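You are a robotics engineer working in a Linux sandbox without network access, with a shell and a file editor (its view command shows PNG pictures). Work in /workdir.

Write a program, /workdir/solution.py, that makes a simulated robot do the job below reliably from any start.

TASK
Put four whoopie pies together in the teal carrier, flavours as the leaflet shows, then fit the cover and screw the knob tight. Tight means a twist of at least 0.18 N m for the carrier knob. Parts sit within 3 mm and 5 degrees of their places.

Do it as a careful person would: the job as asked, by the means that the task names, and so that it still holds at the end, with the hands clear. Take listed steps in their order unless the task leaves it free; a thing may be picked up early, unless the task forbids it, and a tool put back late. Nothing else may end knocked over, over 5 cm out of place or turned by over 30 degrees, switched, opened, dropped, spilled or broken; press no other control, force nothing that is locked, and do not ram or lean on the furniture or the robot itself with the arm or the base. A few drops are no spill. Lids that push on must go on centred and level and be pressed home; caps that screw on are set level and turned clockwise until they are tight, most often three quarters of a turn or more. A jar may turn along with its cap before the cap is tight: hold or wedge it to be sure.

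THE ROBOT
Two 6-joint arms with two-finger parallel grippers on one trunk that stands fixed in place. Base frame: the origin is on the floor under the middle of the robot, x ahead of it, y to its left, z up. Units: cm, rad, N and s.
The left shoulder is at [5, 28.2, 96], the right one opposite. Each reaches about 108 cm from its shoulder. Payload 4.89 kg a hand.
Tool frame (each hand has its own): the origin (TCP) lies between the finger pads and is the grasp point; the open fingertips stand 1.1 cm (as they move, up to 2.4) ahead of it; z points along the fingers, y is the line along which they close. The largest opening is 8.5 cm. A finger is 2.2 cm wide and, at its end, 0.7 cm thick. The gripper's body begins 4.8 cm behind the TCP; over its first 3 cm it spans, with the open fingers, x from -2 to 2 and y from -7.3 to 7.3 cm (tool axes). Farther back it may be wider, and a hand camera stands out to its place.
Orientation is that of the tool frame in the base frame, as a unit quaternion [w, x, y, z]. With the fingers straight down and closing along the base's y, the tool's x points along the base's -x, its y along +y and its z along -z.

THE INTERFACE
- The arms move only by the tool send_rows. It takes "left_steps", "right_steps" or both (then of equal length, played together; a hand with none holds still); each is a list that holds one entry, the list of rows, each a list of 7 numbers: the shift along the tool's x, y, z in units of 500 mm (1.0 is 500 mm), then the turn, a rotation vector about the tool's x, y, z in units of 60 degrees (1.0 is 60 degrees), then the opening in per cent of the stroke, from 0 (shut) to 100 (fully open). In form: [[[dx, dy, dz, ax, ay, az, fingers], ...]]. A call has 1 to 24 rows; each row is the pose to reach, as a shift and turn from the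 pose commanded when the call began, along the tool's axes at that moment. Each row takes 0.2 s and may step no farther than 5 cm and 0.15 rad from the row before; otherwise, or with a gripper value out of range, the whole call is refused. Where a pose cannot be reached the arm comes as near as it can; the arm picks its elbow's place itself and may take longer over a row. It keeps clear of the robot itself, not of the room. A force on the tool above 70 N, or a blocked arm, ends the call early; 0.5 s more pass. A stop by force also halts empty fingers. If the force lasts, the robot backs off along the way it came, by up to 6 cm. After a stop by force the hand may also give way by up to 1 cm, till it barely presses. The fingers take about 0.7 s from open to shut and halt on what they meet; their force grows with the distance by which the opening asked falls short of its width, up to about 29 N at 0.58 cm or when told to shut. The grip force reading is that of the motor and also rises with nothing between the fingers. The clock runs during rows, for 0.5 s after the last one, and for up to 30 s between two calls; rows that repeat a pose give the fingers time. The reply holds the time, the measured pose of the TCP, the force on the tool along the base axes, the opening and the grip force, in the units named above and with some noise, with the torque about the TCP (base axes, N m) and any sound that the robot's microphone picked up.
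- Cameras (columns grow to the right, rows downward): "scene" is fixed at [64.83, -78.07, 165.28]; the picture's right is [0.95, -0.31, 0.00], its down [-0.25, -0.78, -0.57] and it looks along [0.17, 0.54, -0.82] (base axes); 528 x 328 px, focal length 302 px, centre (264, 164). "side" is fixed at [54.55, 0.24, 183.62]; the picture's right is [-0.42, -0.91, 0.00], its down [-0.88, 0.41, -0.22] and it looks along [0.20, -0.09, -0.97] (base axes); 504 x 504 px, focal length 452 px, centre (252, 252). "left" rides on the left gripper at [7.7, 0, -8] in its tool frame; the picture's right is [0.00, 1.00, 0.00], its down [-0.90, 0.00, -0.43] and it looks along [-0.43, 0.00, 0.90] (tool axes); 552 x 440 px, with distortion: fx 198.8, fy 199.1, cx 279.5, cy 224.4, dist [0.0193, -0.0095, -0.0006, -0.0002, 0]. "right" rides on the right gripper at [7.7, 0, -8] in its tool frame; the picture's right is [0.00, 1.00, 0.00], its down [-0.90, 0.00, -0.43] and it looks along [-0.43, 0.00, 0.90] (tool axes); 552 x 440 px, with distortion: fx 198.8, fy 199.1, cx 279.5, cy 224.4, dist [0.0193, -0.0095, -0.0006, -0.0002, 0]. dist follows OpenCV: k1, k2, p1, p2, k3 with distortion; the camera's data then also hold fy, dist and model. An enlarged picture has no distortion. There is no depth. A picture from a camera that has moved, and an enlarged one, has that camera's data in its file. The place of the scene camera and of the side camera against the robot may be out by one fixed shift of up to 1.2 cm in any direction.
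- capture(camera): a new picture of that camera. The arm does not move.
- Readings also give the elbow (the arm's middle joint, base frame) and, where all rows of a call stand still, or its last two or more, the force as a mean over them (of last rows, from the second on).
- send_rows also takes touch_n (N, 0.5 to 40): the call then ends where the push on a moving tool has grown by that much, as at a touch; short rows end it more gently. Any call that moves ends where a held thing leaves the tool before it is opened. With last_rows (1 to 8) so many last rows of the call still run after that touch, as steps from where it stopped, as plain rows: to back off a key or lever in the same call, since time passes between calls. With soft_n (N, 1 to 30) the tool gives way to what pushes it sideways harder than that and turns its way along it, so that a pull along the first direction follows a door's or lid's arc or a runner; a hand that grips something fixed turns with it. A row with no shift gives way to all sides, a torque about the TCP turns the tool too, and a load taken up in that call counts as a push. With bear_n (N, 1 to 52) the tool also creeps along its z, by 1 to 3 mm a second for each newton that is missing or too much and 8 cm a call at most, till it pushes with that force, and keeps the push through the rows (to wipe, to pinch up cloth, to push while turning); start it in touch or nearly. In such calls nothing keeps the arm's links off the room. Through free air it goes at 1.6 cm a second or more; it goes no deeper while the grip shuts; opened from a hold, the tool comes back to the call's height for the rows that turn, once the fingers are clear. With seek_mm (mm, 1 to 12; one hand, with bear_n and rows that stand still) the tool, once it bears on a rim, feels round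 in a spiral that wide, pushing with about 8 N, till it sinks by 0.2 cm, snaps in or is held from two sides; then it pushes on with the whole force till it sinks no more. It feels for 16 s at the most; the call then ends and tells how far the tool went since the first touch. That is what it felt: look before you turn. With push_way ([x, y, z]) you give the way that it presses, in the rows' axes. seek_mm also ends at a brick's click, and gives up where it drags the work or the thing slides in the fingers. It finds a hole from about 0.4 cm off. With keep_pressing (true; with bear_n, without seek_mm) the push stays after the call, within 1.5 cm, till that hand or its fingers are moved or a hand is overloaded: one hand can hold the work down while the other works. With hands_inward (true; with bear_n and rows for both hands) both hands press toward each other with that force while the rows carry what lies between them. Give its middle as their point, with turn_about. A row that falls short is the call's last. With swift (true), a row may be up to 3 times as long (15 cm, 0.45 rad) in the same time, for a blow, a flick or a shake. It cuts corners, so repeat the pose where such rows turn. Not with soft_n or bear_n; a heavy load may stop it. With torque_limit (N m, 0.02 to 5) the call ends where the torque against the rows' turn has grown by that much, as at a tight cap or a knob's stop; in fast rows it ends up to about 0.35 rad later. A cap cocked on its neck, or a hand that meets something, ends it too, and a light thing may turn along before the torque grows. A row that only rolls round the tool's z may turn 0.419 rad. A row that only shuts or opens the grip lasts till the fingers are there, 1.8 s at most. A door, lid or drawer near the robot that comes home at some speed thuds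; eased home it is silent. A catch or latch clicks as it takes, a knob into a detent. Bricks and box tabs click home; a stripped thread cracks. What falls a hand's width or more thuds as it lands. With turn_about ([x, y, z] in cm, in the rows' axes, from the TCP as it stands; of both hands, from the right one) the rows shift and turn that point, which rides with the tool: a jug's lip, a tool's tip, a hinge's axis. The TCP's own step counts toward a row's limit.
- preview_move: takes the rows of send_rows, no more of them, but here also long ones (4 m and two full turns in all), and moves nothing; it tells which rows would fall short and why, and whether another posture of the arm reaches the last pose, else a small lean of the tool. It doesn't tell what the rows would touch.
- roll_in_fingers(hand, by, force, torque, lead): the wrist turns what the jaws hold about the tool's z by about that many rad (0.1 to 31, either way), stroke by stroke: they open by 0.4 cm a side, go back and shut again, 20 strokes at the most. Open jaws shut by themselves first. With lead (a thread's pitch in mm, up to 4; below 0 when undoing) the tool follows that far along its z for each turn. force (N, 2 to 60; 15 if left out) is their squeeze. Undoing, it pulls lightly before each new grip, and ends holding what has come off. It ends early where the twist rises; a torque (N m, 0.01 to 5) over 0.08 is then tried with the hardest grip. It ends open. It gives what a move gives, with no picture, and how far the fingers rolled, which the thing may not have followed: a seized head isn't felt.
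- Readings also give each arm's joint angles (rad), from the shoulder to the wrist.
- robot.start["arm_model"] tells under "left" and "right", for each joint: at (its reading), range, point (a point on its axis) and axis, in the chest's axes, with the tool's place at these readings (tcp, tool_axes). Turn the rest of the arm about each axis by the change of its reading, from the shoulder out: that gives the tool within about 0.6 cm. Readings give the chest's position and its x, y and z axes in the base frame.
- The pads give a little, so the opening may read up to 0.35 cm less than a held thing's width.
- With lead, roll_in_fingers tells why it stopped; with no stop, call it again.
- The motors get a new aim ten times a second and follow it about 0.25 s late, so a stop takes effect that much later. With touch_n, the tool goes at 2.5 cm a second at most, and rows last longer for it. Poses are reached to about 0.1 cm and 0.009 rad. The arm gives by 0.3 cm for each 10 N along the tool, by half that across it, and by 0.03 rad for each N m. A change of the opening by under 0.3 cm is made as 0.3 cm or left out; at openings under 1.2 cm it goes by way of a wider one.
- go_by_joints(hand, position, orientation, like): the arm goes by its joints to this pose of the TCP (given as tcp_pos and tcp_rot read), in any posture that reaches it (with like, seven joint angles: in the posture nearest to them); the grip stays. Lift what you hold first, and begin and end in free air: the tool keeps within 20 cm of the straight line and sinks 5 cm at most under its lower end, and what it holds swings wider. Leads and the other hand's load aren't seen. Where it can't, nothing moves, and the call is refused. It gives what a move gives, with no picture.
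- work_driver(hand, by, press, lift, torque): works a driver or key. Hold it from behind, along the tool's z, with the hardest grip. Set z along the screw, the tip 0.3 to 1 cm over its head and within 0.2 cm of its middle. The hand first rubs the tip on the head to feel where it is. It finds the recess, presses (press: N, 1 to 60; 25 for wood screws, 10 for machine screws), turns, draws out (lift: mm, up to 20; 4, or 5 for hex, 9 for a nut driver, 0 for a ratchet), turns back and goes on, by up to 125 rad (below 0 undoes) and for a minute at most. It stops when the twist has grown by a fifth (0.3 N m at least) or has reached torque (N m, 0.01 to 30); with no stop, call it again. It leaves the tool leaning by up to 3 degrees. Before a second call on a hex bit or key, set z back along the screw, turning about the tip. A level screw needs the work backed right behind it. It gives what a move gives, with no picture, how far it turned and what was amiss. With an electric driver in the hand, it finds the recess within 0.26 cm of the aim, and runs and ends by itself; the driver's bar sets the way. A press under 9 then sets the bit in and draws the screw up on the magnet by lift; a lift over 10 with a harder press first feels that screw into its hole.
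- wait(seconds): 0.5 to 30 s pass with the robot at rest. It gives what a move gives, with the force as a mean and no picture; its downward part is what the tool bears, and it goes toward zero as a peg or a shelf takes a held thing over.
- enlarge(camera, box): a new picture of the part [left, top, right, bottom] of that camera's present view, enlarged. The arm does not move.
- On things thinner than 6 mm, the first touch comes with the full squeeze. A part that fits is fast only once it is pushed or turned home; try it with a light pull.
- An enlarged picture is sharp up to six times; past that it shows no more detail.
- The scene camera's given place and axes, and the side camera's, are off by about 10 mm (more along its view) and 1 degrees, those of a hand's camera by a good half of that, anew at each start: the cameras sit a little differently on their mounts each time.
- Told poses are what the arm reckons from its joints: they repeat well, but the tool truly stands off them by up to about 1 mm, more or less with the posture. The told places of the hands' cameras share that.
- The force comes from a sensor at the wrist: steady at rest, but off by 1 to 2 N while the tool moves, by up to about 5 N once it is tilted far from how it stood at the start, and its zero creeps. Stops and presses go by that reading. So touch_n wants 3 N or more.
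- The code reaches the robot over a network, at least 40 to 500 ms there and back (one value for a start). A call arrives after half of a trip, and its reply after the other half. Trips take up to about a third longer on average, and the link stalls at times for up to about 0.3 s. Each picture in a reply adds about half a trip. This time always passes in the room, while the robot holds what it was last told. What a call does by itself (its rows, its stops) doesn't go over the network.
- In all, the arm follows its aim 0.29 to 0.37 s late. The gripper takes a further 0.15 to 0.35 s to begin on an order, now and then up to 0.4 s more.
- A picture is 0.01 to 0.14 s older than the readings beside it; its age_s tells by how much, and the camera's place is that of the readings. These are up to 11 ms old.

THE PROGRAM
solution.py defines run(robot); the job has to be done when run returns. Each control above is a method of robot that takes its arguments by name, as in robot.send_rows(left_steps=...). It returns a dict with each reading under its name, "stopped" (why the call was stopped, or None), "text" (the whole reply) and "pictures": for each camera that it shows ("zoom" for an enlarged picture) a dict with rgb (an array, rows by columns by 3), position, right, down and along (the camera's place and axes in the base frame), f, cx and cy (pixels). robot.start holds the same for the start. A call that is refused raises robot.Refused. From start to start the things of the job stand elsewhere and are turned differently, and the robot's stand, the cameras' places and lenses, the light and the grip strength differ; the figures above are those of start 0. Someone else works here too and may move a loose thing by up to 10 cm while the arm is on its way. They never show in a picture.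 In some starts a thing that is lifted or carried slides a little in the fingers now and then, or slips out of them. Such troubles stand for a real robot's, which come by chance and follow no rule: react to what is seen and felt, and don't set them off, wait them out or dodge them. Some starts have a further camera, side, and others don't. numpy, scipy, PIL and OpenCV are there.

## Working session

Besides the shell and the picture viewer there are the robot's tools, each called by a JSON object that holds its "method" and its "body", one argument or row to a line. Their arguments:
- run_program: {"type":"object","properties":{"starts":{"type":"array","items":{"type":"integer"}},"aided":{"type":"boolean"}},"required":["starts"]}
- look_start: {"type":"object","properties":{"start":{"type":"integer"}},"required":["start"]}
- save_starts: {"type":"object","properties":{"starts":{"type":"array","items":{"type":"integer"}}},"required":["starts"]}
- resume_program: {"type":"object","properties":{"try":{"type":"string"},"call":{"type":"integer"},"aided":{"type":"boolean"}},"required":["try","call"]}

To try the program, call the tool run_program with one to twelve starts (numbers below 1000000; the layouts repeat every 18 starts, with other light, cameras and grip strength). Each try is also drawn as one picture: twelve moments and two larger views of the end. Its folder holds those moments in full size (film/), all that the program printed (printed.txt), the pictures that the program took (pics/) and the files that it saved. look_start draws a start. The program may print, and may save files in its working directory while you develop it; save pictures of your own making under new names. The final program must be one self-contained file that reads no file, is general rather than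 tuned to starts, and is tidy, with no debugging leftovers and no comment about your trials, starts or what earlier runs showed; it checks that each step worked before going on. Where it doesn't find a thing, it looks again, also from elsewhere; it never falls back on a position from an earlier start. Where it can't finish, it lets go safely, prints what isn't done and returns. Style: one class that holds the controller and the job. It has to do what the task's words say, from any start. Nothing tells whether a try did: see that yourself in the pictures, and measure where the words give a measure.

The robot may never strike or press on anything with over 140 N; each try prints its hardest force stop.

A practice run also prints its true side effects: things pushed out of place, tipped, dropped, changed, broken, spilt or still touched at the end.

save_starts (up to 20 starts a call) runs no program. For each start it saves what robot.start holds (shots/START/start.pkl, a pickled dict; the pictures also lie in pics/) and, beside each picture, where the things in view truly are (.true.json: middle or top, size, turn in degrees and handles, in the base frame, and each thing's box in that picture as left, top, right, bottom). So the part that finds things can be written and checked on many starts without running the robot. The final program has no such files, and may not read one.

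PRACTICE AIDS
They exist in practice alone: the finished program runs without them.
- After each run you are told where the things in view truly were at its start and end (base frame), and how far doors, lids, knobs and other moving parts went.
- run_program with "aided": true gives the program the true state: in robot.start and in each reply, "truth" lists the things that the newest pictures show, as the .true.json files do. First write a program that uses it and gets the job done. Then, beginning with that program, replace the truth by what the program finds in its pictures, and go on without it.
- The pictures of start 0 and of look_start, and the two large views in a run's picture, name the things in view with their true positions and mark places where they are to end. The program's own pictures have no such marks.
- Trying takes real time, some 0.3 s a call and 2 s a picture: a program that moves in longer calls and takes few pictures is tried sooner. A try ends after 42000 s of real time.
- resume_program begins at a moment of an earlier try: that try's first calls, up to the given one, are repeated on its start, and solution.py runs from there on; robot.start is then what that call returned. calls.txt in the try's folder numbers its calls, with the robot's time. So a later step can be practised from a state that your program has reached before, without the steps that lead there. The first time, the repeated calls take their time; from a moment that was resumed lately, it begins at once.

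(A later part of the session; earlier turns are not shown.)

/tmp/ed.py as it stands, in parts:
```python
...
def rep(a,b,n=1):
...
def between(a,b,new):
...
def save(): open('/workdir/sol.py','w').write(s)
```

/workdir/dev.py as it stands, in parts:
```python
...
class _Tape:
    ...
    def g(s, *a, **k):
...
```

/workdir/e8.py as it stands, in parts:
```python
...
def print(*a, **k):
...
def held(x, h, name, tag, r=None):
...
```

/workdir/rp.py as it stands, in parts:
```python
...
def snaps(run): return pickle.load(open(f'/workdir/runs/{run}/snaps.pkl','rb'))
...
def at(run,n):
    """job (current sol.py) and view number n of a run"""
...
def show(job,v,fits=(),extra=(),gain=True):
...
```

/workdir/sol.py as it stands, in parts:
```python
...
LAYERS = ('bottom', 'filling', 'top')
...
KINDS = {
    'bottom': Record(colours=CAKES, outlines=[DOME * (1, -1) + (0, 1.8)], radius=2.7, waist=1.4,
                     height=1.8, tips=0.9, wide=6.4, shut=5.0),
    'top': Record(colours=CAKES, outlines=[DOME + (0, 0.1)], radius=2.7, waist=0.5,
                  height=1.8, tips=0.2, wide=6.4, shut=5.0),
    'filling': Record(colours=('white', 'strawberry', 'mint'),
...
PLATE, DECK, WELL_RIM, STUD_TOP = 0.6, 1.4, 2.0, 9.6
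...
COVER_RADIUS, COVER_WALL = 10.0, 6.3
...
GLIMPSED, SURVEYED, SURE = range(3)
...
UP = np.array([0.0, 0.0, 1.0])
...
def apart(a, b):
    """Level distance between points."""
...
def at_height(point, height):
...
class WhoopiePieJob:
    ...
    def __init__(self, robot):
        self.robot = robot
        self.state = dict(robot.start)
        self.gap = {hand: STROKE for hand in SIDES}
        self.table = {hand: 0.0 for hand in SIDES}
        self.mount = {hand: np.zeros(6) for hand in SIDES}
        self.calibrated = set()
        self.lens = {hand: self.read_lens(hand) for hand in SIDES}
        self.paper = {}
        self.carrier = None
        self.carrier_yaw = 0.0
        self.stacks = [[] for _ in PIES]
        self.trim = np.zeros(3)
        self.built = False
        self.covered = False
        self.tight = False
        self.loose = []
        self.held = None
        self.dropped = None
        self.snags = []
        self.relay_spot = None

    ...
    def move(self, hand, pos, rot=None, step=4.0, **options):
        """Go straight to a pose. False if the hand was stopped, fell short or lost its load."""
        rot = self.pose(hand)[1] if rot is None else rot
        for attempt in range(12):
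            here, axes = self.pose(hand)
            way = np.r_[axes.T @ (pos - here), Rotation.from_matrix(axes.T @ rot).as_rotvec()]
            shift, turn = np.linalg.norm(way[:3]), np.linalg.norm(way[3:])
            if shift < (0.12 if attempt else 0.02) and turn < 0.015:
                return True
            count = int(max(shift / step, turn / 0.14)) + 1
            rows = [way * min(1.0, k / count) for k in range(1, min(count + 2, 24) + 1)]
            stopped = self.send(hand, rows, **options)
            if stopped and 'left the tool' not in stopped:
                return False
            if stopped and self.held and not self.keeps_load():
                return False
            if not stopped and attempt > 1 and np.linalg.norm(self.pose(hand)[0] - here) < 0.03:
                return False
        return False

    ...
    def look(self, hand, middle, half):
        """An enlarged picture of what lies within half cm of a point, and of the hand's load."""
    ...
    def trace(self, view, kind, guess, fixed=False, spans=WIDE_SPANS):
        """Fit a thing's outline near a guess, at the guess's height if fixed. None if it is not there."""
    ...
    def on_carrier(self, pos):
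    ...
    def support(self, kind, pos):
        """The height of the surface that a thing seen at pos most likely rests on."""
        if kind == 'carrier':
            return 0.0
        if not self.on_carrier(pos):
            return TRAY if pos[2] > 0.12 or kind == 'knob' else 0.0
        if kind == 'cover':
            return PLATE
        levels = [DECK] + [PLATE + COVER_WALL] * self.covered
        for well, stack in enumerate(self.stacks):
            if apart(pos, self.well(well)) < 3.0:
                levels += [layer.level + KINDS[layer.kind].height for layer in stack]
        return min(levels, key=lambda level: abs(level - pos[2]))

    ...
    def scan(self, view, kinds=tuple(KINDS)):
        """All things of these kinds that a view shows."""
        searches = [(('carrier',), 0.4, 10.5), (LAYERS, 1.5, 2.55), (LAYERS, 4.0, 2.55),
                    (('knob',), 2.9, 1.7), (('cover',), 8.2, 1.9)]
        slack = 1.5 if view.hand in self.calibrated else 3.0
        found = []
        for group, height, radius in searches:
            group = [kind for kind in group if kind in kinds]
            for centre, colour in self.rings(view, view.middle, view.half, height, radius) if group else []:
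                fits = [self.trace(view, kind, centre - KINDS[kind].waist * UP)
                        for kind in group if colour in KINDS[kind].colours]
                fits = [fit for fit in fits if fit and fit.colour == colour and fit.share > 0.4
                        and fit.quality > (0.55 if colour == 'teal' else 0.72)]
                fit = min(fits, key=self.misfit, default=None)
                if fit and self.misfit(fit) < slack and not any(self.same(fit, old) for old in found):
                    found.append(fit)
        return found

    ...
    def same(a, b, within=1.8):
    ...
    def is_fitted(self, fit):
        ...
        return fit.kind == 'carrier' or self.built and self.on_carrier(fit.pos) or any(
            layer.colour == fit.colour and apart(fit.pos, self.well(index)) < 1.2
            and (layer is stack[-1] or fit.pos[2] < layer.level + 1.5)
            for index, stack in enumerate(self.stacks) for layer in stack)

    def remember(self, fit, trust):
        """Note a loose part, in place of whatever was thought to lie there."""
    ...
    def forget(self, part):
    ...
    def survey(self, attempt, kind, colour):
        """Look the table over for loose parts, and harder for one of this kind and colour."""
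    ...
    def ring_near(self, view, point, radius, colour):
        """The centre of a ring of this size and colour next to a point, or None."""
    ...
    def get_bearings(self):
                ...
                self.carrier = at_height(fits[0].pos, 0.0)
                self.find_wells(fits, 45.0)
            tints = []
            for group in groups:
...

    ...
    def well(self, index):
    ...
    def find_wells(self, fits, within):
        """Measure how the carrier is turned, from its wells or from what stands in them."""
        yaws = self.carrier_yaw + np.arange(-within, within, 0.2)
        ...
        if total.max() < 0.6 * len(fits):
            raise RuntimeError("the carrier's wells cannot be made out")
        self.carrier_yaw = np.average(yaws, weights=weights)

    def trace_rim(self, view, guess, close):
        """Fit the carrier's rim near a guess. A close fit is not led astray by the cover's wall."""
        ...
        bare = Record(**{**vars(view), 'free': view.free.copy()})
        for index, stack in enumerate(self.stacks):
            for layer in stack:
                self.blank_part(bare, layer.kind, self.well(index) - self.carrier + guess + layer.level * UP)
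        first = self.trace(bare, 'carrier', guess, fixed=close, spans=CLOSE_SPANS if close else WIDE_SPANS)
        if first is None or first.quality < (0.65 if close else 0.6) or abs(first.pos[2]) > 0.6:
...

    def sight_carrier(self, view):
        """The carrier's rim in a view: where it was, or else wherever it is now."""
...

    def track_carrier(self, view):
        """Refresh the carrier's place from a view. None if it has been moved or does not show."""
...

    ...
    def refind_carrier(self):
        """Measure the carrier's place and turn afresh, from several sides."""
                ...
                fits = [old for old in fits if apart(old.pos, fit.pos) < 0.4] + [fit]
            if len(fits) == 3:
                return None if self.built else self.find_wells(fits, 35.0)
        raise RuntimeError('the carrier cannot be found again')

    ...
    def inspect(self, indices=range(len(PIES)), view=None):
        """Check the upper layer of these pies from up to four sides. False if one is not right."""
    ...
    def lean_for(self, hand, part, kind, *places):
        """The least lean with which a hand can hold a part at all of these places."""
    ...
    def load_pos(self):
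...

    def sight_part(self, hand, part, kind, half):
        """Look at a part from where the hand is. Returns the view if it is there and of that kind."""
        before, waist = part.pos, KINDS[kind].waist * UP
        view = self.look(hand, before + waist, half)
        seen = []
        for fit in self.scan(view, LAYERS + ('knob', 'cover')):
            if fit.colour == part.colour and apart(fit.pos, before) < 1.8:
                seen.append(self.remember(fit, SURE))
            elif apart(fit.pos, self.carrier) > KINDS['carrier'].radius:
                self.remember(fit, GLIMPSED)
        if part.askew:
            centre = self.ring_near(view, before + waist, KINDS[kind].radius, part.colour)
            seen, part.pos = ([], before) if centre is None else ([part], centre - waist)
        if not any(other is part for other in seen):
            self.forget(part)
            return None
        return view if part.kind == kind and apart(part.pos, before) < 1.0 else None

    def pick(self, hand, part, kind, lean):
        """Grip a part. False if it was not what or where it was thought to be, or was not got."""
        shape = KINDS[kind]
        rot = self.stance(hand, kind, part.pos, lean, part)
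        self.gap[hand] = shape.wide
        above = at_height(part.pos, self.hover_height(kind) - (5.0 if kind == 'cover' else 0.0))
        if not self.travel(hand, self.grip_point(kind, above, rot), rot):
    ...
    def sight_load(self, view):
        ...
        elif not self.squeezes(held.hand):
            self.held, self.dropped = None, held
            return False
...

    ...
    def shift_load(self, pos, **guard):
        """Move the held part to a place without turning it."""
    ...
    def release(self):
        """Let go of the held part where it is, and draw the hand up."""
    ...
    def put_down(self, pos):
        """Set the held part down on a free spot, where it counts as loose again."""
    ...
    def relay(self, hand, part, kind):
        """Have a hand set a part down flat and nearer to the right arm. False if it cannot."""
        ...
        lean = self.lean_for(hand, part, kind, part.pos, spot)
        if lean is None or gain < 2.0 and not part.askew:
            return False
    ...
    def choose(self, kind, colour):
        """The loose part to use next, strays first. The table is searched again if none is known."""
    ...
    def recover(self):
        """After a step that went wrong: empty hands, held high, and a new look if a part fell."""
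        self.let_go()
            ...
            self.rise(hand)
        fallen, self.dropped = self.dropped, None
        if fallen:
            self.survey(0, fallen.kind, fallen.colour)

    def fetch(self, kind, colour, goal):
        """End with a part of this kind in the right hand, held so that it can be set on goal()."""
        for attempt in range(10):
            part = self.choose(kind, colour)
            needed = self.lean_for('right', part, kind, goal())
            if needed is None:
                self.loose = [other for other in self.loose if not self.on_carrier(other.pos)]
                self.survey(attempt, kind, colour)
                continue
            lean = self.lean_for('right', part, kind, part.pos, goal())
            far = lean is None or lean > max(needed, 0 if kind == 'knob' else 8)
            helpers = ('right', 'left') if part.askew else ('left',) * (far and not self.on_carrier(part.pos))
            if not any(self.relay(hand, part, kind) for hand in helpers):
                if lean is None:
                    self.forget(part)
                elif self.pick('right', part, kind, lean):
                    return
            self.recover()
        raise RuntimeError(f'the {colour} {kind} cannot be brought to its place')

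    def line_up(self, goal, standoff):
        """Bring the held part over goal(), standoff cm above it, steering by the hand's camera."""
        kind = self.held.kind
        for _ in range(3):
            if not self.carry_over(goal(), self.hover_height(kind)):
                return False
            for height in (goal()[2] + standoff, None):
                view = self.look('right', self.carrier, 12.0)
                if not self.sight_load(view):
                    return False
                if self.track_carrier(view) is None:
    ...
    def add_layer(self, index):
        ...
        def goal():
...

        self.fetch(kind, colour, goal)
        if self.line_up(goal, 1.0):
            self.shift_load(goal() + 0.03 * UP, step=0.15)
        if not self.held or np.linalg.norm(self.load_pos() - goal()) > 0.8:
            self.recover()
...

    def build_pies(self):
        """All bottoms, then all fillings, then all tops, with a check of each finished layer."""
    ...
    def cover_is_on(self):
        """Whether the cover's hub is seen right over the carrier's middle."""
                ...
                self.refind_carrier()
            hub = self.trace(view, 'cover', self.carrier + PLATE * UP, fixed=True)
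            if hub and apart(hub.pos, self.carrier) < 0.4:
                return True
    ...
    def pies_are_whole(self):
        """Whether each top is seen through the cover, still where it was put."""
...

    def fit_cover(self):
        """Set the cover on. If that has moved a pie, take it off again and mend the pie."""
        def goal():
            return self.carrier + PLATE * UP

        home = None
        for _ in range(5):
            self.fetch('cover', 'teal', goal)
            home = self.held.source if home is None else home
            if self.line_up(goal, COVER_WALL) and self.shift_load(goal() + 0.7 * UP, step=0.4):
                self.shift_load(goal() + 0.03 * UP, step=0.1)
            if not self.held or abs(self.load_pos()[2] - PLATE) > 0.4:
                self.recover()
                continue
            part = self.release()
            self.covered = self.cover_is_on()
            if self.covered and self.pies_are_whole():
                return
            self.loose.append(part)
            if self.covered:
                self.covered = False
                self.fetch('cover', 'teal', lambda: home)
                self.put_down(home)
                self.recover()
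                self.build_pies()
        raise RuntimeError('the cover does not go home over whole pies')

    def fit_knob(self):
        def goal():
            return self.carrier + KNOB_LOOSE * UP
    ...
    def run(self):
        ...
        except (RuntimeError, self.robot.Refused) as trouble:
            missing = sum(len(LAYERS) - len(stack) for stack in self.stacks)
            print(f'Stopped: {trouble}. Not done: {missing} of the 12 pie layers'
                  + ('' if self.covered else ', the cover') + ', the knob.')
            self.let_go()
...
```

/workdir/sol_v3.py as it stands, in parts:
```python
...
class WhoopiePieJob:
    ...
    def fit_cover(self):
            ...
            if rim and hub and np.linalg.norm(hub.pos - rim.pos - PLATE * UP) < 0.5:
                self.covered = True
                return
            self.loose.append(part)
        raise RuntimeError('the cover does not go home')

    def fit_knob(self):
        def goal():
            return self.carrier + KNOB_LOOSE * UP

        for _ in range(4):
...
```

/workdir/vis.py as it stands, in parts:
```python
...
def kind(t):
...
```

```bash
cd /workdir && cp sol.py sol_v5.py && cat > q.py <<'E'
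from rp import *
import sol,glob,re
# all failed sight_part views in recent runs
ims=[]
for run in sorted(os.path.basename(p) for p in glob.glob('runs/029*')+glob.glob('runs/025*')):
    S=snaps(run)
    for n,(snap,a,c,who) in S.items():
        if who!='sight_part': continue
        job,v=at(run,n)
        part=min(job.loose,key=lambda p:sol.apart(p.pos,a[1]))
        if n+1 in S and (a[2]==13 and S[n+1][3]=='sight_part' and S[n+1][1][2]==5 or a[2]==5 and S[n+1][0]['held']): continue
        fits=job.scan(v,sol.LAYERS+('knob','cover'))
        f=job.trace(v,part.kind,part.pos,fixed=True)
        print(run,n,a[0],a[2],part.kind,part.colour,np.round(part.pos,1),'askew'*part.askew,[(g.kind,np.round(g.pos,1).tolist()) for g in fits if g.colour==part.colour and sol.apart(g.pos,part.pos)<5],'direct',f and (np.round(f.pos,1),round(f.quality,2),f.colour))
E
time python q.py
```

```text
025_start38 39 left 5.0 bottom chocolate [78.1 26.9  0.4]  [('bottom', [78.1, 26.9, 0.4])] direct (array([78.1, 26.9,  0.4]), np.float64(1.0), 'chocolate')
025_start38 54 right 5.0 filling strawberry [ 73.2 -37.3   0.4]  [('filling', [73.2, -37.3, 0.4])] direct (array([ 73.2, -37.3,   0.4]), np.float64(1.0), 'strawberry')
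025_start38 95 left 5.0 top chocolate [69.6 28.5  0.4]  [('top', [69.6, 28.5, 0.4])] direct (array([69.7, 28.5,  0.4]), np.float64(1.0), 'chocolate')
025_start38 104 right 13.0 cover teal [ 81.6 -52.3   0.4]  [('cover', [79.3, -50.1, 0.6])] direct None
025_start38 113 left 5.0 knob white [86.6 25.3  0.4]  [('knob', [86.5, 25.3, 0.5])] direct (array([86.6, 25.3,  0.4]), np.float64(0.97), 'white')
025_start39 39 left 5.0 bottom chocolate [81.  27.4  0.4]  [('bottom', [81.0, 27.4, 0.4])] direct (array([81. , 27.4,  0.4]), np.float64(1.0), 'chocolate')
025_start39 70 left 5.0 top red velvet [90.3 19.5  0.4]  [('top', [90.3, 19.5, 0.4])] direct (array([90.3, 19.5,  0.4]), np.float64(1.0), 'red velvet')
025_start39 78 left 5.0 top vanilla [90.9 11.   0.4]  [('top', [90.9, 11.0, 0.5])] direct (array([90.9, 11. ,  0.4]), np.float64(1.0), 'vanilla')
025_start39 86 left 5.0 top chocolate [72.4 26.8  0.4]  [('top', [72.4, 26.8, 0.4])] direct (array([72.5, 26.8,  0.4]), np.float64(1.0), 'chocolate')
025_start39 94 left 5.0 top chocolate [81.7 18.9  0.4]  [('top', [81.7, 18.9, 0.4])] direct (array([81.7, 18.9,  0.4]), np.float64(1.0), 'chocolate')
025_start39 109 left 5.0 knob white [89.6 28.1  0.4]  [('knob', [89.5, 28.1, 0.6])] direct (array([89.6, 28.1,  0.4]), np.float64(0.96), 'white')
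025_start40 40 left 5.0 bottom chocolate [83.4 27.7  0.4]  [('bottom', [83.4, 27.7, 0.4])] direct (array([83.4, 27.7,  0.4]), np.float64(1.0), 'chocolate')
025_start40 93 left 5.0 top chocolate [82.4 19.2  0.4]  [('top', [82.3, 19.2, 0.4])] direct (array([82.3, 19.2,  0.4]), np.float64(1.0), 'chocolate')
025_start40 118 left 5.0 knob white [91.9 26.7  0.4]  [('knob', [91.9, 26.7, 0.5])] direct (array([92. , 26.7,  0.4]), np.float64(1.0), 'white')
025_start41 39 left 5.0 bottom chocolate [77.7 21.4  0.4]  [('bottom', [77.8, 21.4, 0.4])] direct (array([77.8, 21.4,  0.4]), np.float64(1.0), 'chocolate')
025_start41 70 left 5.0 top red velvet [86.4 12.8  0.4]  [('top', [86.4, 12.8, 0.4])] direct (array([86.4, 12.8,  0.4]), np.float64(1.0), 'red velvet')
025_start41 101 left 5.0 knob white [86.3 21.4  0.4]  [('knob', [86.3, 21.4, 0.5])] direct (array([86.4, 21.4,  0.4]), np.float64(1.0), 'white')
025_start42 39 left 5.0 bottom chocolate [79.4 26.   0.4]  [('bottom', [79.5, 26.0, 0.4])] direct (array([79.5, 26. ,  0.4]), np.float64(1.0), 'chocolate')
025_start42 57 right 5.0 filling mint [ 74.9 -37.7   0.4]  [] direct None
025_start42 80 left 5.0 top red velvet [89.8 19.7  0.4]  [('top', [89.9, 19.7, 0.4])] direct (array([89.9, 19.7,  0.4]), np.float64(1.0), 'red velvet')
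025_start42 141 left 5.0 knob white [87.8 28.1  0.4]  [('knob', [87.8, 28.0, 0.4])] direct (array([87.9, 28. ,  0.4]), np.float64(0.99), 'white')
025_start43 38 left 5.0 bottom chocolate [77.1 23.3  0.4]  [('bottom', [77.1, 23.3, 0.4])] direct (array([77.1, 23.3,  0.4]), np.float64(1.0), 'chocolate')
025_start43 69 left 5.0 top red velvet [87.2 16.5  0.4]  [('top', [87.2, 16.5, 0.4])] direct (array([87.2, 16.5,  0.4]), np.float64(1.0), 'red velvet')
025_start43 77 left 5.0 top vanilla [88.7  8.1  0.4]  [('top', [88.8, 8.0, 0.4])] direct (array([88.8,  8. ,  0.4]), np.float64(1.0), 'vanilla')
025_start44 28 left 5.0 bottom vanilla [74.1 25.6  0.4]  [('bottom', [74.1, 25.6, 0.4])] direct (array([74.1, 25.6,  0.4]), np.float64(1.0), 'vanilla')
025_start44 30 right 5.0 bottom vanilla [73.5 17.4  0.4]  [] direct None
025_start44 40 left 5.0 bottom vanilla [75.3 26.   0.4]  [('bottom', [75.3, 26.0, 0.4])] direct (array([75.3, 26. ,  0.4]), np.float64(1.0), 'vanilla')
025_start44 57 left 5.0 bottom chocolate [83.7 33.1  0.4]  [('bottom', [83.7, 33.1, 0.4])] direct (array([83.7, 33.1,  0.4]), np.float64(1.0), 'chocolate')
025_start44 103 left 5.0 top red velvet [91.2 23.5  0.4]  [('top', [91.2, 23.5, 0.4])] direct (array([91.2, 23.5,  0.4]), np.float64(1.0), 'red velvet')
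025_start44 112 left 5.0 top vanilla [90.1 14.9  0.4]  [('top', [90.1, 14.9, 0.4])] direct (array([90.1, 14.9,  0.4]), np.float64(1.0), 'vanilla')
025_start44 120 left 5.0 top chocolate [82.6 24.5  0.4]  [('top', [82.6, 24.6, 0.4])] direct (array([82.6, 24.6,  0.4]), np.float64(1.0), 'chocolate')
025_start44 121 right 13.0 top chocolate [73.3 17.5  0.5]  [('top', [73.4, 17.5, 0.4])] direct (array([73.4, 17.5,  0.5]), np.float64(1.0), 'chocolate')
025_start44 129 left 5.0 top chocolate [75.2 34.1  0.4]  [('top', [75.2, 34.1, 0.4])] direct (array([75.2, 34.1,  0.4]), np.float64(1.0), 'chocolate')
025_start44 153 left 5.0 knob white [92.2 32.   0.4]  [('knob', [92.2, 32.0, 0.5])] direct (array([92.3, 32. ,  0.4]), np.float64(0.99), 'white')
025_start45 71 left 5.0 top red velvet [90.4 16.7  0.4]  [('top', [90.5, 16.7, 0.4])] direct (array([90.5, 16.7,  0.4]), np.float64(1.0), 'red velvet')
025_start45 81 left 5.0 top vanilla [90.1  8.1  0.4]  [('top', [90.1, 8.1, 0.4])] direct (array([90.1,  8.1,  0.4]), np.float64(1.0), 'vanilla')
025_start45 89 left 5.0 top chocolate [73.6 25.9  0.4]  [('top', [73.6, 26.0, 0.4])] direct (array([73.6, 26. ,  0.4]), np.float64(1.0), 'chocolate')
025_start45 97 left 5.0 top chocolate [81.9 17.   0.4]  [('top', [81.9, 17.0, 0.4])] direct (array([81.9, 17. ,  0.4]), np.float64(1.0), 'chocolate')
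025_start45 117 left 5.0 knob white [90.8 25.3  0.4]  [('knob', [90.7, 25.3, 0.5])] direct (array([90.8, 25.3,  0.4]), np.float64(1.0), 'white')
025_start46 40 left 5.0 bottom chocolate [79.6 24.3  0.4]  [('bottom', [79.6, 24.3, 0.4])] direct (array([79.6, 24.3,  0.4]), np.float64(1.0), 'chocolate')
025_start46 109 left 5.0 knob white [87.9 22.   0.4]  [('knob', [87.9, 22.0, 0.5])] direct (array([87.9, 22. ,  0.4]), np.float64(0.96), 'white')
025_start47 40 left 5.0 bottom chocolate [78.3 22.1  0.4]  [('bottom', [78.4, 22.1, 0.4])] direct (array([78.4, 22.1,  0.4]), np.float64(1.0), 'chocolate')
025_start47 72 left 5.0 top red velvet [88.7 15.7  0.4]  [('top', [88.7, 15.7, 0.4])] direct (array([88.7, 15.7,  0.4]), np.float64(1.0), 'red velvet')
025_start47 111 left 5.0 knob white [86.7 24.1  0.4]  [('knob', [86.7, 24.1, 0.5])] direct (array([86.8, 24.1,  0.4]), np.float64(0.98), 'white')
025_start48 69 left 5.0 top red velvet [86.  17.9  0.4]  [('top', [86.0, 17.8, 0.4])] direct (array([86. , 17.8,  0.4]), np.float64(1.0), 'red velvet')
025_start48 108 left 5.0 knob white [83.8 26.2  0.4]  [('knob', [83.8, 26.2, 0.5])] direct (array([83.8, 26.2,  0.4]), np.float64(0.98), 'white')
025_start49 106 left 5.0 knob white [85.8 24.2  0.4]  [('knob', [85.7, 24.2, 0.5])] direct (array([85.8, 24.2,  0.4]), np.float64(1.0), 'white')
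029_start33 32 right 13.0 bottom chocolate [81.6  6.2  0.4]  [('bottom', [81.6, 6.4, 0.4])] direct (array([81.6,  6.4,  0.4]), np.float64(1.0), 'chocolate')
029_start33 40 left 5.0 bottom chocolate [79.6 23.3  0.4]  [('bottom', [79.6, 23.2, 0.4])] direct (array([79.6, 23.2,  0.4]), np.float64(1.0), 'chocolate')
029_start33 81 left 5.0 top vanilla [90.2  7.2  0.4]  [('top', [90.1, 7.2, 0.5])] direct (array([90.2,  7.2,  0.4]), np.float64(1.0), 'vanilla')
029_start33 111 left 5.0 top chocolate [80.6 14.7  0.4]  [('top', [80.6, 14.7, 0.4])] direct (array([80.6, 14.7,  0.4]), np.float64(1.0), 'chocolate')
029_start33 126 left 5.0 knob white [88.1 24.3  0.4]  [('filling', [89.1, 24.6, -0.3]), ('knob', [88.1, 24.3, 0.6])] direct (array([88.2, 24.3,  0.4]), np.float64(1.0), 'white')
029_start33 129 left 5.0 knob white [88.1 24.3  0.4]  [('knob', [88.1, 24.3, 0.6])] direct (array([88.2, 24.3,  0.4]), np.float64(1.0), 'white')
029_start43 38 left 5.0 bottom chocolate [77.1 23.3  0.4]  [('bottom', [77.1, 23.4, 0.4])] direct (array([77.1, 23.4,  0.4]), np.float64(1.0), 'chocolate')
029_start43 69 left 5.0 top red velvet [87.2 16.5  0.4]  [('top', [87.2, 16.5, 0.4])] direct (array([87.2, 16.5,  0.4]), np.float64(1.0), 'red velvet')
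029_start43 77 left 5.0 top vanilla [88.8  8.   0.4]  [('top', [88.8, 8.1, 0.4])] direct (array([88.8,  8.1,  0.4]), np.float64(1.0), 'vanilla')
029_start43 102 left 5.0 knob white [85.6 25.   0.4]  [('knob', [85.5, 24.9, 0.6])] direct (array([85.6, 24.9,  0.4]), np.float64(1.0), 'white')
029_start47 34 right 5.0 bottom chocolate [82.1  5.4  0.4]  [] direct None
029_start47 37 left 5.0 bottom chocolate [78.3 22.1  0.4]  [('bottom', [78.4, 22.1, 0.4])] direct (array([78.4, 22.1,  0.4]), np.float64(1.0), 'chocolate')
029_start47 77 left 5.0 top red velvet [88.7 15.7  0.4]  [('top', [88.7, 15.8, 0.4])] direct (array([88.7, 15.8,  0.4]), np.float64(1.0), 'red velvet')
029_start47 113 left 5.0 knob white [86.7 24.1  0.4]  [('knob', [86.7, 24.1, 0.5])] direct (array([86.8, 24.1,  0.4]), np.float64(0.98), 'white')
029_start50 124 left 5.0 knob white [86.3 25.7  0.4]  [('knob', [86.2, 25.7, 0.6])] direct (array([86.3, 25.7,  0.4]), np.float64(0.83), 'white')
029_start51 38 left 5.0 bottom chocolate [79.5 23.4  0.4]  [('bottom', [79.6, 23.4, 0.4])] direct (array([79.5, 23.4,  0.4]), np.float64(1.0), 'chocolate')
029_start51 69 left 5.0 top red velvet [89.1 15.9  0.4]  [('top', [89.1, 15.9, 0.4])] direct (array([89.1, 15.9,  0.4]), np.float64(1.0), 'red velvet')
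029_start51 77 left 5.0 top vanilla [90.1  7.4  0.4]  [('top', [90.1, 7.4, 0.4])] direct (array([90.1,  7.4,  0.4]), np.float64(1.0), 'vanilla')
029_start51 90 left 5.0 top chocolate [80.6 14.9  0.4]  [('top', [80.6, 14.9, 0.4])] direct (array([80.6, 14.9,  0.4]), np.float64(1.0), 'chocolate')
029_start52 34 left 5.0 bottom chocolate [82.9 13.4  0.4]  [('bottom', [82.9, 13.4, 0.4])] direct (array([82.9, 13.4,  0.4]), np.float64(1.0), 'chocolate')
029_start52 42 left 5.0 bottom chocolate [80.7 30.4  0.4]  [('bottom', [80.8, 30.4, 0.4])] direct (array([80.8, 30.4,  0.4]), np.float64(1.0), 'chocolate')
029_start52 60 right 5.0 filling mint [ 73.2 -26.6   0.4]  [] direct None
029_start52 82 left 5.0 top red velvet [90.4 23.   0.4]  [('top', [90.4, 23.0, 0.4])] direct (array([90.4, 23. ,  0.4]), np.float64(1.0), 'red velvet')
029_start52 100 left 5.0 top chocolate [72.3 29.3  0.4]  [('top', [72.2, 29.4, 0.4])] direct (array([72.3, 29.4,  0.4]), np.float64(1.0), 'chocolate')
029_start52 128 right 13.0 knob white [ 85.2 -41.7   0.4]  [] direct None
029_start52 131 left 5.0 knob white [89.3 31.5  0.4]  [('knob', [89.3, 31.5, 0.5])] direct (array([89.4, 31.5,  0.4]), np.float64(1.0), 'white')
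029_start53 32 right 13.0 bottom chocolate [81.2 10.3  0.4]  [('bottom', [81.4, 10.4, 0.3])] direct (array([81.3, 10.3,  0.4]), np.float64(1.0), 'chocolate')
029_start53 73 left 5.0 top red velvet [89.9 18.8  0.4]  [('top', [90.0, 18.8, 0.4])] direct (array([90. , 18.8,  0.4]), np.float64(1.0), 'red velvet')
029_start53 81 left 5.0 top vanilla [89.8 10.1  0.4]  [('top', [89.8, 10.2, 0.4])] direct (array([89.8, 10.2,  0.4]), np.float64(1.0), 'vanilla')
029_start53 89 left 5.0 top chocolate [72.9 27.7  0.4]  [('top', [73.0, 27.7, 0.4])] direct (array([72.9, 27.7,  0.4]), np.float64(1.0), 'chocolate')
029_start53 97 left 5.0 top chocolate [81.3 18.9  0.4]  [('top', [81.4, 19.0, 0.4])] direct (array([81.3, 19. ,  0.4]), np.float64(1.0), 'chocolate')
029_start53 116 left 5.0 knob white [90.1 27.3  0.4]  [('knob', [90.1, 27.4, 0.5])] direct (array([90.2, 27.4,  0.4]), np.float64(1.0), 'white')
029_start54 27 right 5.0 bottom vanilla [75.5 13.9  0.4]  [] direct None
029_start54 64 left 5.0 bottom chocolate [80.9 24.7  0.4]  [('bottom', [81.0, 24.7, 0.3])] direct (array([80.9, 24.7,  0.4]), np.float64(1.0), 'chocolate')
029_start54 95 left 5.0 top red velvet [91.9 19.3  0.4]  [('top', [91.9, 19.3, 0.3])] direct (array([91.8, 19.3,  0.4]), np.float64(1.0), 'red velvet')
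029_start54 120 right 5.0 top chocolate [ 92.2 -18.5   4.5]  [] direct (array([ 92.3, -18.5,   4.5]), np.float64(0.89), 'chocolate')
029_start54 123 left 5.0 top chocolate [83.7 16.6  0.4]  [('top', [83.7, 16.6, 0.4])] direct (array([83.7, 16.6,  0.4]), np.float64(1.0), 'chocolate')
029_start54 153 right 13.0 bottom chocolate [ 92.5 -18.6   5.5]  [('bottom', [92.6, -18.6, 5.4])] direct (array([ 92.5, -18.6,   5.5]), np.float64(0.8), 'chocolate')
029_start55 32 right 5.0 bottom chocolate [74.5 14.4  0.4]  [] direct None
029_start55 91 left 5.0 top chocolate [75.5 22.9  0.4]  [('top', [75.5, 22.9, 0.4])] direct (array([75.5, 22.9,  0.4]), np.float64(1.0), 'chocolate')
029_start55 117 left 5.0 knob white [85.  30.5  0.4]  [('knob', [84.9, 30.5, 0.6])] direct (array([85. , 30.5,  0.4]), np.float64(0.99), 'white')
029_start56 112 left 5.0 knob white [86.4 25.1  0.4]  [('knob', [86.3, 25.1, 0.5])] direct (array([86.4, 25.1,  0.4]), np.float64(0.98), 'white')
029_start57 33 right 5.0 bottom chocolate [82.4 10.2  0.4]  [] direct None
029_start57 36 left 5.0 bottom chocolate [81.2 27.4  0.4]  [('bottom', [81.2, 27.4, 0.4])] direct (array([81.2, 27.4,  0.4]), np.float64(1.0), 'chocolate')
029_start57 92 left 5.0 top vanilla [91.  10.9  0.4]  [('top', [91.0, 10.9, 0.4])] direct (array([91. , 11. ,  0.4]), np.float64(1.0), 'vanilla')
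029_start57 122 left 5.0 top chocolate [81.8 18.8  0.4]  [('top', [81.8, 18.8, 0.4])] direct (array([81.8, 18.8,  0.4]), np.float64(1.0), 'chocolate')
029_start57 138 left 5.0 knob white [89.8 28.1  0.4]  [('knob', [89.7, 28.1, 0.5])] direct (array([89.8, 28.1,  0.4]), np.float64(0.97), 'white')
029_start58 38 left 5.0 bottom chocolate [83.5 27.6  0.4]  [('bottom', [83.5, 27.6, 0.4])] direct (array([83.5, 27.6,  0.4]), np.float64(1.0), 'chocolate')
029_start58 77 left 5.0 top vanilla [89.9  9.5  0.4]  [('top', [89.9, 9.5, 0.4])] direct (array([90. ,  9.5,  0.4]), np.float64(1.0), 'vanilla')
029_start58 85 left 5.0 top chocolate [82.4 19.1  0.4]  [('top', [82.4, 19.1, 0.4])] direct (array([82.4, 19.1,  0.4]), np.float64(1.0), 'chocolate')
029_start58 93 left 5.0 top chocolate [75.  28.7  0.4]  [('top', [75.0, 28.7, 0.4])] direct (array([75. , 28.7,  0.4]), np.float64(1.0), 'chocolate')
029_start58 119 left 5.0 knob white [92.  26.5  0.4]  [('knob', [92.0, 26.6, 0.5])] direct (array([92.1, 26.6,  0.4]), np.float64(1.0), 'white')
real	0m31.481s
user	0m29.981s
sys	0m0.700s
```

```bash
cd /workdir && cat > q.py <<'E'
exec(open('/workdir/ed.py').read())
# 1 sight_part
between('''    def sight_part(self, hand, part, kind, half):''','''    def pick(self, hand, part, kind, lean):''','''    def sight_part(self, hand, part, kind, half):
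        """Look at a part from where the hand is. Returns the view if it is there and of that kind."""
        before, waist = part.pos, KINDS[kind].waist * UP
        view = self.look(hand, before + waist, half)
        fits = self.scan(view, LAYERS + ('knob', 'cover'))
        if not any(self.same(fit, part) for fit in fits):
            fit = self.trace(view, kind, before, fixed=True)
            fits += [fit] if fit and fit.quality > 0.75 else []
        seen = []
        for fit in fits:
            if self.same(fit, part):
                seen.append(self.remember(fit, SURE))
            elif apart(fit.pos, self.carrier) > KINDS['carrier'].radius:
                self.remember(fit, GLIMPSED)
        if part.askew:
            centre = self.ring_near(view, before + waist, KINDS[kind].radius, part.colour)
            seen, part.pos = ([], before) if centre is None else ([part], centre - waist)
        if not any(other is part for other in seen):
            self.forget(part)
            self.lost = part
            return None
        return view if part.kind == kind and apart(part.pos, before) < 1.0 else None

''')
rep('self.dropped = None\n        self.snags','self.lost = None\n        self.snags',1)
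rep('self.held, self.dropped = None, held','self.held, self.lost = None, held',1)
rep('''held high, and a new look if a part fell."""''','''held high, and a new look if a part is lost."""''',1)
rep('''        fallen, self.dropped = self.dropped, None
        if fallen:
            self.survey(0, fallen.kind, fallen.colour)''','''        lost, self.lost = self.lost, None
        if lost:
            self.survey(0, lost.kind, lost.colour)''',1)
# 2 levels
rep('''        for well, stack in enumerate(self.stacks):
            if apart(pos, self.well(well)) < 3.0:
                levels += [layer.level + KINDS[layer.kind].height for layer in stack]
''','''        for index, stack in enumerate(self.stacks):
            if stack and apart(pos, self.well(index)) < 3.0:
                levels += list(DECK + np.cumsum([KINDS[name].height for name in LAYERS[:len(stack) + 1]]))
''',1)
rep('''(LAYERS, 1.5, 2.55), (LAYERS, 4.0, 2.55),
                    (('knob',)''','''(LAYERS, 1.5, 2.55), (LAYERS, 4.0, 2.55),
                    (LAYERS, 5.5, 2.55), (('knob',)''',1)
# 3 phantom
rep('''            layer.colour == fit.colour and apart(fit.pos, self.well(index)) < 1.2
            and (layer is stack[-1] or fit.pos[2] < layer.level + 1.5)
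''','''            layer.colour == fit.colour
            and apart(fit.pos, self.well(index)) < (3.0 if fit.pos[2] < layer.level - 1.5 else 1.2)
            and (layer is stack[-1] or fit.pos[2] < layer.level + 1.5)
''',1)
save()
E
cat ed.py; python q.py; grep -n "dropped" sol.py dev.py
```

```text
s=open('/workdir/sol.py').read()
def rep(a,b,n=1):
    global s
    assert s.count(a)==n,(s.count(a),a)
    s=s.replace(a,b)
def between(a,b,new):
    global s
    i=s.index(a); j=s.index(b,i)
    s=s[:i]+new+s[j:]
def save(): open('/workdir/sol.py','w').write(s)
```

```bash
cd /workdir && ls runs/029_start51 | head -20; grep -h "TRUTH carrier \[" runs/029_start51/log.txt runs/029_start33/log.txt; grep -A8 "refind_carrier t" runs/018_start2/log.txt runs/018_start6/log.txt runs/014_start3/log.txt| cut -c1-160 | head -40
```

```text
calls.txt
film
film.png
log.txt
pics
printed.txt
snaps.pkl
solution.py
tape.pkl
TRUTH carrier [73.6, -12.7, 78.8] 0.00 mine [73.72, -12.8, 0.0] 0.05
TRUTH carrier [81.7, -13.3, 78.8] -1.00 mine [81.71, -13.29, 0.0] -0.96
runs/018_start2/log.txt: refind_carrier t 893.10
runs/018_start2/log.txt-  sight_carrier -> view124 = <carrier mint [83.53, -11.42, 0.09] q=0.88 s=0.74> d [-0.0, -0.03, 0.09]
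runs/018_start2/log.txt-  sight_carrier -> view125 = <carrier teal [83.56, -11.44, 0.09] q=0.86 s=0.68> d [0.04, -0.02, 0.09]
runs/018_start2/log.txt-  sight_carrier -> view126 = <carrier teal [83.52, -11.38, 0.04] q=0.85 s=0.68> d [-0.04, 0.06, 0.04]
runs/018_start2/log.txt-  find_wells -> = None -6.74
runs/018_start2/log.txt- sight_load -> view127 = True [1.4, 0.0, 8.93] 3.81 38.20
runs/018_start2/log.txt- sight_carrier -> view127 = <carrier mint [83.56, -11.39, 0.06] q=0.96 s=0.67> d [0.04, -0.0, 0.06]
runs/018_start2/log.txt- sight_load -> view128 = True [1.43, -0.0, 8.92] 3.81 38.30
runs/018_start2/log.txt- sight_carrier -> view128 = None
runs/018_start2/log.txt: refind_carrier t 914.10
runs/018_start2/log.txt-  sight_carrier -> view129 = <carrier mint [83.53, -11.42, 0.09] q=0.88 s=0.74> d [-0.03, -0.03, 0.09]
runs/018_start2/log.txt-  sight_carrier -> view130 = <carrier teal [83.57, -11.46, 0.08] q=0.85 s=0.68> d [0.04, -0.04, 0.08]
runs/018_start2/log.txt-  sight_carrier -> view131 = <carrier teal [83.52, -11.36, 0.08] q=0.86 s=0.68> d [-0.05, 0.1, 0.08]
runs/018_start2/log.txt-  find_wells -> = None -6.70
runs/018_start2/log.txt- sight_load -> view132 = True [1.46, -0.0, 8.91] 3.81 37.80
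runs/018_start2/log.txt- sight_carrier -> view132 = <carrier mint [83.55, -11.42, 0.07] q=0.89 s=0.69> d [0.03, -0.06, 0.07]
runs/018_start2/log.txt- sight_load -> view133 = True [1.46, -0.0, 8.91] 3.81 38.50
runs/018_start2/log.txt- sight_carrier -> view133 = <carrier mint [84.13, -11.48, -0.18] q=0.61 s=0.51> d [0.58, -0.06, -0.18]
runs/018_start2/log.txt: refind_carrier t 936.20
runs/018_start2/log.txt-  sight_carrier -> view134 = <carrier mint [83.54, -11.4, 0.08] q=0.88 s=0.74> d [-0.01, 0.01, 0.08]
runs/018_start2/log.txt-  sight_carrier -> view135 = <carrier teal [83.56, -11.45, 0.09] q=0.85 s=0.68> d [0.02, -0.05, 0.09]
runs/018_start2/log.txt-  sight_carrier -> view136 = <carrier teal [83.51, -11.4, 0.05] q=0.88 s=0.68> d [-0.05, 0.05, 0.05]
runs/018_start2/log.txt-  find_wells -> = None -6.72
runs/018_start2/log.txt- recover t 944.50
runs/018_start2/log.txt-  put_down [83.61, -11.39, 0.6] t 944.50
runs/018_start2/log.txt-   release -> = <cover teal [83.63, -11.42, 0.71] s=True>
runs/018_start2/log.txt- pick right <cover teal [83.63, -11.42, 0.71] s=True> cover 12 t 959.70
--
runs/018_start2/log.txt: refind_carrier t 987.60
runs/018_start2/log.txt-  sight_carrier -> view141 = <carrier mint [83.53, -11.42, 0.11] q=0.89 s=0.76> d [-0.03, -0.01, 0.11]
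runs/018_start2/log.txt-  sight_carrier -> view142 = <carrier teal [83.56, -11.45, 0.1] q=0.85 s=0.68> d [0.04, -0.04, 0.1]
runs/018_start2/log.txt-  sight_carrier -> view143 = <carrier teal [83.54, -11.36, 0.04] q=0.88 s=0.67> d [-0.02, 0.09, 0.04]
runs/018_start2/log.txt-  find_wells -> = None -6.72
runs/018_start2/log.txt- sight_load -> view144 = True [1.48, -0.0, 8.92] 3.81 38.40
runs/018_start2/log.txt- sight_carrier -> view144 = <carrier mint [83.56, -11.41, 0.03] q=0.88 s=0.68> d [0.02, -0.05, 0.03]
runs/018_start2/log.txt- sight_load -> view145 = True [1.47, 0.0, 8.92] 3.81 39.20
runs/018_start2/log.txt- sight_carrier -> view145 = <carrier mint [84.18, -11.48, 0.0] q=0.53 s=0.51> d [0.62, -0.07, 0.0]
runs/018_start2/log.txt: refind_carrier t 1006.90
runs/018_start2/log.txt-  sight_carrier -> view146 = <carrier mint [83.53, -11.42, 0.09] q=0.86 s=0.76> d [-0.03, -0.01, 0.09]
runs/018_start2/log.txt-  sight_carrier -> view147 = <carrier teal [83.58, -11.44, 0.09] q=0.89 s=0.68> d [0.05, -0.02, 0.09]
```

```bash
cd /workdir && cat > q.py <<'E'
exec(open('/workdir/ed.py').read())
rep('''        return view if part.kind == kind and apart(part.pos, before) < 1.0 else None''','''        return view if part.kind == kind and np.linalg.norm(part.pos - before) < 1.0 else None''')
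between('''    def sight_carrier(self, view):''','''    def track_carrier(self, view):''','''    def sight_hub(self, view):
        """The carrier's place as told by the hub of a cover that sits on it."""
        shape = KINDS['cover']
        rings = self.rings(view, self.carrier, 14.0, PLATE + shape.waist, shape.radius)
        for centre in [self.carrier] + [centre for centre, _ in rings]:
            fit = self.trace(view, 'cover', at_height(centre, PLATE), fixed=True)
            if fit and fit.colour == 'teal' and fit.quality > 0.75:
                fit.pos = at_height(fit.pos, 0.0)
                return fit
        return None

    def sight_carrier(self, view):
        """The carrier in a view: where it was, or else wherever it is now."""
        fit = self.trace_rim(view, self.carrier, True)
        if self.covered:
            return fit or self.sight_hub(view)
        fit = fit or self.trace_rim(view, self.carrier, False)
        for centre, _ in [] if fit else self.rings(view, self.carrier, 14.0, 0.4, 10.5)[:3]:
            fit = fit or self.trace_rim(view, centre, True) or self.trace_rim(view, centre, False)
        return fit

''')
rep('''        """Measure how the carrier is turned, from its wells or from what stands in them."""''','''        """Measure how the carrier is turned, from its wells or what stands in them, if they show."""''')
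rep('''            raise RuntimeError("the carrier's wells cannot be made out")
        self.carrier_yaw = np.average(yaws, weights=weights)
''','''            return False
        self.carrier_yaw = np.average(yaws, weights=weights)
        return True
''')
rep('''                self.find_wells(fits, 45.0)
''','''                if not self.find_wells(fits, 45.0):
                    self.refind_carrier()
''')
rep('''            if len(fits) == 3:
                return None if self.built else self.find_wells(fits, 35.0)
''','''            if len(fits) > 2 and (self.find_wells(fits, 35.0) or self.built):
                return
''')
rep('''            hub = self.trace(view, 'cover', self.carrier + PLATE * UP, fixed=True)
''','''            hub = self.sight_hub(view)
''')
rep('''            self.covered = self.cover_is_on()
            if self.covered and self.pies_are_whole():
                return
            self.loose.append(part)
            if self.covered:
                self.covered = False
''','''            self.covered = True
            seated = self.cover_is_on()
            if seated and self.pies_are_whole():
                return
            self.covered = False
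            self.loose.append(part)
            if seated:
                part.pos = goal()
''')
rep('''        if lean is None or gain < 2.0 and not part.askew:''','''        if lean is None or gain < 2.0 and not (part.askew or self.on_carrier(part.pos)):''')
between('''    def fetch(self, kind, colour, goal):''','''    def line_up(self''','''    def fetch(self, kind, colour, goal):
        """End with a part of this kind in the right hand, held so that it can be set on goal().

        A part that is far off, askew or perched on a pie is first set down on the tray.
        """
        for attempt in range(10):
            part = self.choose(kind, colour)
            needed = self.lean_for('right', part, kind, goal())
            if needed is None:
                self.loose = [other for other in self.loose if not self.on_carrier(other.pos)]
                self.survey(attempt, kind, colour)
                continue
            lean = self.lean_for('right', part, kind, part.pos, goal())
            far = lean is None or lean > max(needed, 0 if kind == 'knob' else 8)
            stray = kind in LAYERS and self.on_carrier(part.pos)
            if part.askew or stray and part.pos[2] > goal()[2] + 0.6:
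                helpers = ['right', 'left']
            else:
                helpers = ['left'] if far and not self.on_carrier(part.pos) else []
            if not any(self.relay(hand, part, kind) for hand in helpers):
                if lean is None:
                    self.forget(part)
                elif self.pick('right', part, kind, lean):
                    return
            self.recover()
            if stray:
                self.inspect()
        raise RuntimeError(f'the {colour} {kind} cannot be brought to its place')

''')
rep('''        self.fetch(kind, colour, goal)
        if self.line_up(goal, 1.0):
            self.shift_load(goal() + 0.03 * UP, step=0.15)
''','''        self.fetch(kind, colour, goal)
        if LAYERS[len(stack)] == kind and self.line_up(goal, 1.0):
            self.shift_load(goal() + 0.03 * UP, step=0.15)
''')
save()
E
python q.py && cat > q.py <<'E'
from rp import *
import sol,glob,sys
A=[];B=[]
for run in sorted(os.path.basename(p) for p in glob.glob('runs/029*')+glob.glob('runs/025*')):
    S=snaps(run)
    ns=[n for n,(snap,a,c,who) in S.items() if snap.get('built') and who=='view_carrier' and not snap['held']]
    for n in ns:
        job,v=at(run,n); job.covered=True
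        hub=job.sight_hub(v)
        if hub is None: print(run,n,'no hub'); continue
        rim=job.trace_rim(v,job.carrier,True)
        y0=job.carrier_yaw; ok=job.find_wells([hub],35); y1=job.carrier_yaw; job.carrier_yaw=y0
        row=[]
        for c,L in ((hub,A),(rim,B)):
            if c is None: continue
            job.carrier=sol.at_height(c.pos,0)
            m=[]
            for i in range(4):
                top=job.stacks[i][-1]; seat=job.well(i)+top.offset+top.level*sol.UP
                f=job.trace(v,'top',seat,fixed=True); m.append(sol.apart(f.pos,seat) if f else 9)
            L+=m; row.append(np.round(m,2).tolist())
        if max(map(max,row))>.17 or abs(y1-y0)>.7 or not ok: print(run,n,row,ok,round(y1-y0,2))
print(np.percentile(A,[50,90,99]),np.percentile(B,[50,90,99]),len(A))
E
python q.py
```

```text
025_start42 126 no hub
029_start58 100 no hub
[0.0528373  0.08516785 0.10992728] [0.03248517 0.05558211 0.07035057] 196
```

```bash
cd /workdir && cat > q.py <<'E'
exec(open('/workdir/ed.py').read())
between('''    def fit_cover(self):''','''    def fit_knob(self):''','''    def fit_cover(self):
        """Set the cover on. If that has moved a pie, take it off again and mend the pie."""
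        def goal():
            return self.carrier + PLATE * UP

        home = None
        for _ in range(5):
            self.fetch('cover', 'teal', goal)
            home = self.held.source if home is None else home
            if (not self.layers_missing() and self.line_up(goal, COVER_WALL)
                    and self.shift_load(goal() + 0.7 * UP, step=0.4)):
                self.shift_load(goal() + 0.03 * UP, step=0.1)
            if self.held and abs(self.load_pos()[2] - PLATE) < 0.4:
                cover = self.release()
                self.covered = True
                seated = self.cover_is_on()
                if seated and self.pies_are_whole():
                    return
                self.covered = False
                cover.pos = goal() if seated else cover.pos
                self.loose.append(cover)
                self.fetch('cover', 'teal', lambda: home)
                self.put_down(home)
            self.recover()
            if not any(part.kind == 'cover' and self.on_carrier(part.pos) for part in self.loose):
                self.build_pies()
        raise RuntimeError('the cover does not go home over whole pies')

''')
rep('''    def build_pies(self):''','''    def layers_missing(self):
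        return sum(len(LAYERS) - len(stack) for stack in self.stacks)

    def build_pies(self):''')
rep('''            missing = sum(len(LAYERS) - len(stack) for stack in self.stacks)
            print(f'Stopped: {trouble}. Not done: {missing} of the 12 pie layers'
''','''            print(f'Stopped: {trouble}. Not done: {self.layers_missing()} of the 12 pie layers'
''')
save()
E
python q.py; sed -n '/def build_pies/,/def cover_is_on/p' sol.py; cat > q.py <<'E'
from rp import *
import sol
for n in (139,153):
    job,v=at('029_start54',n)
    print(n,[(f.kind,f.colour,np.round(f.pos,2).tolist(),round(f.quality,2)) for f in job.scan(v,sol.LAYERS)])
job,v=at('029_start54',120)
print([(f.kind,f.colour,np.round(f.pos,2).tolist(),round(f.quality,2)) for f in job.scan(v,sol.LAYERS)])
E
python q.py
```

```text
    def build_pies(self):
        """All bottoms, then all fillings, then all tops, with a check of each finished layer."""
        self.built = False
        for _ in range(30):
            index = min(range(len(PIES)), key=lambda index: len(self.stacks[index]))
            if len(self.stacks[index]) < len(LAYERS):
                self.add_layer(index)
            layers = {len(stack) for stack in self.stacks}
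            if len(layers) == 1 and self.inspect() and layers == {len(LAYERS)}:
                self.built = True
                return
        raise RuntimeError('the layers do not stay in their places')

    def cover_is_on(self):
139 [('filling', 'white', [84.06, -9.89, 3.33], np.float64(1.0)), ('top', 'vanilla', [92.6, -10.05, 4.45], np.float64(0.91)), ('top', 'red velvet', [83.87, -18.28, 4.79], np.float64(0.81)), ('top', 'chocolate', [92.53, -18.6, 6.24], np.float64(0.81))]
153 [('filling', 'white', [84.07, -9.97, 3.28], np.float64(0.98)), ('bottom', 'red velvet', [83.91, -18.4, 3.56], np.float64(1.0)), ('top', 'vanilla', [92.54, -10.07, 4.48], np.float64(0.94)), ('top', 'chocolate', [92.53, -18.62, 6.23], np.float64(0.78))]
[('top', 'chocolate', [92.3, -18.52, 4.47], np.float64(0.89))]
```

```bash
cd /workdir && sh mk.sh && python -c "import ast;ast.parse(open('solution.py').read())" && python -m pyflakes sol.py 2>/dev/null
```

```text
(no output)
```

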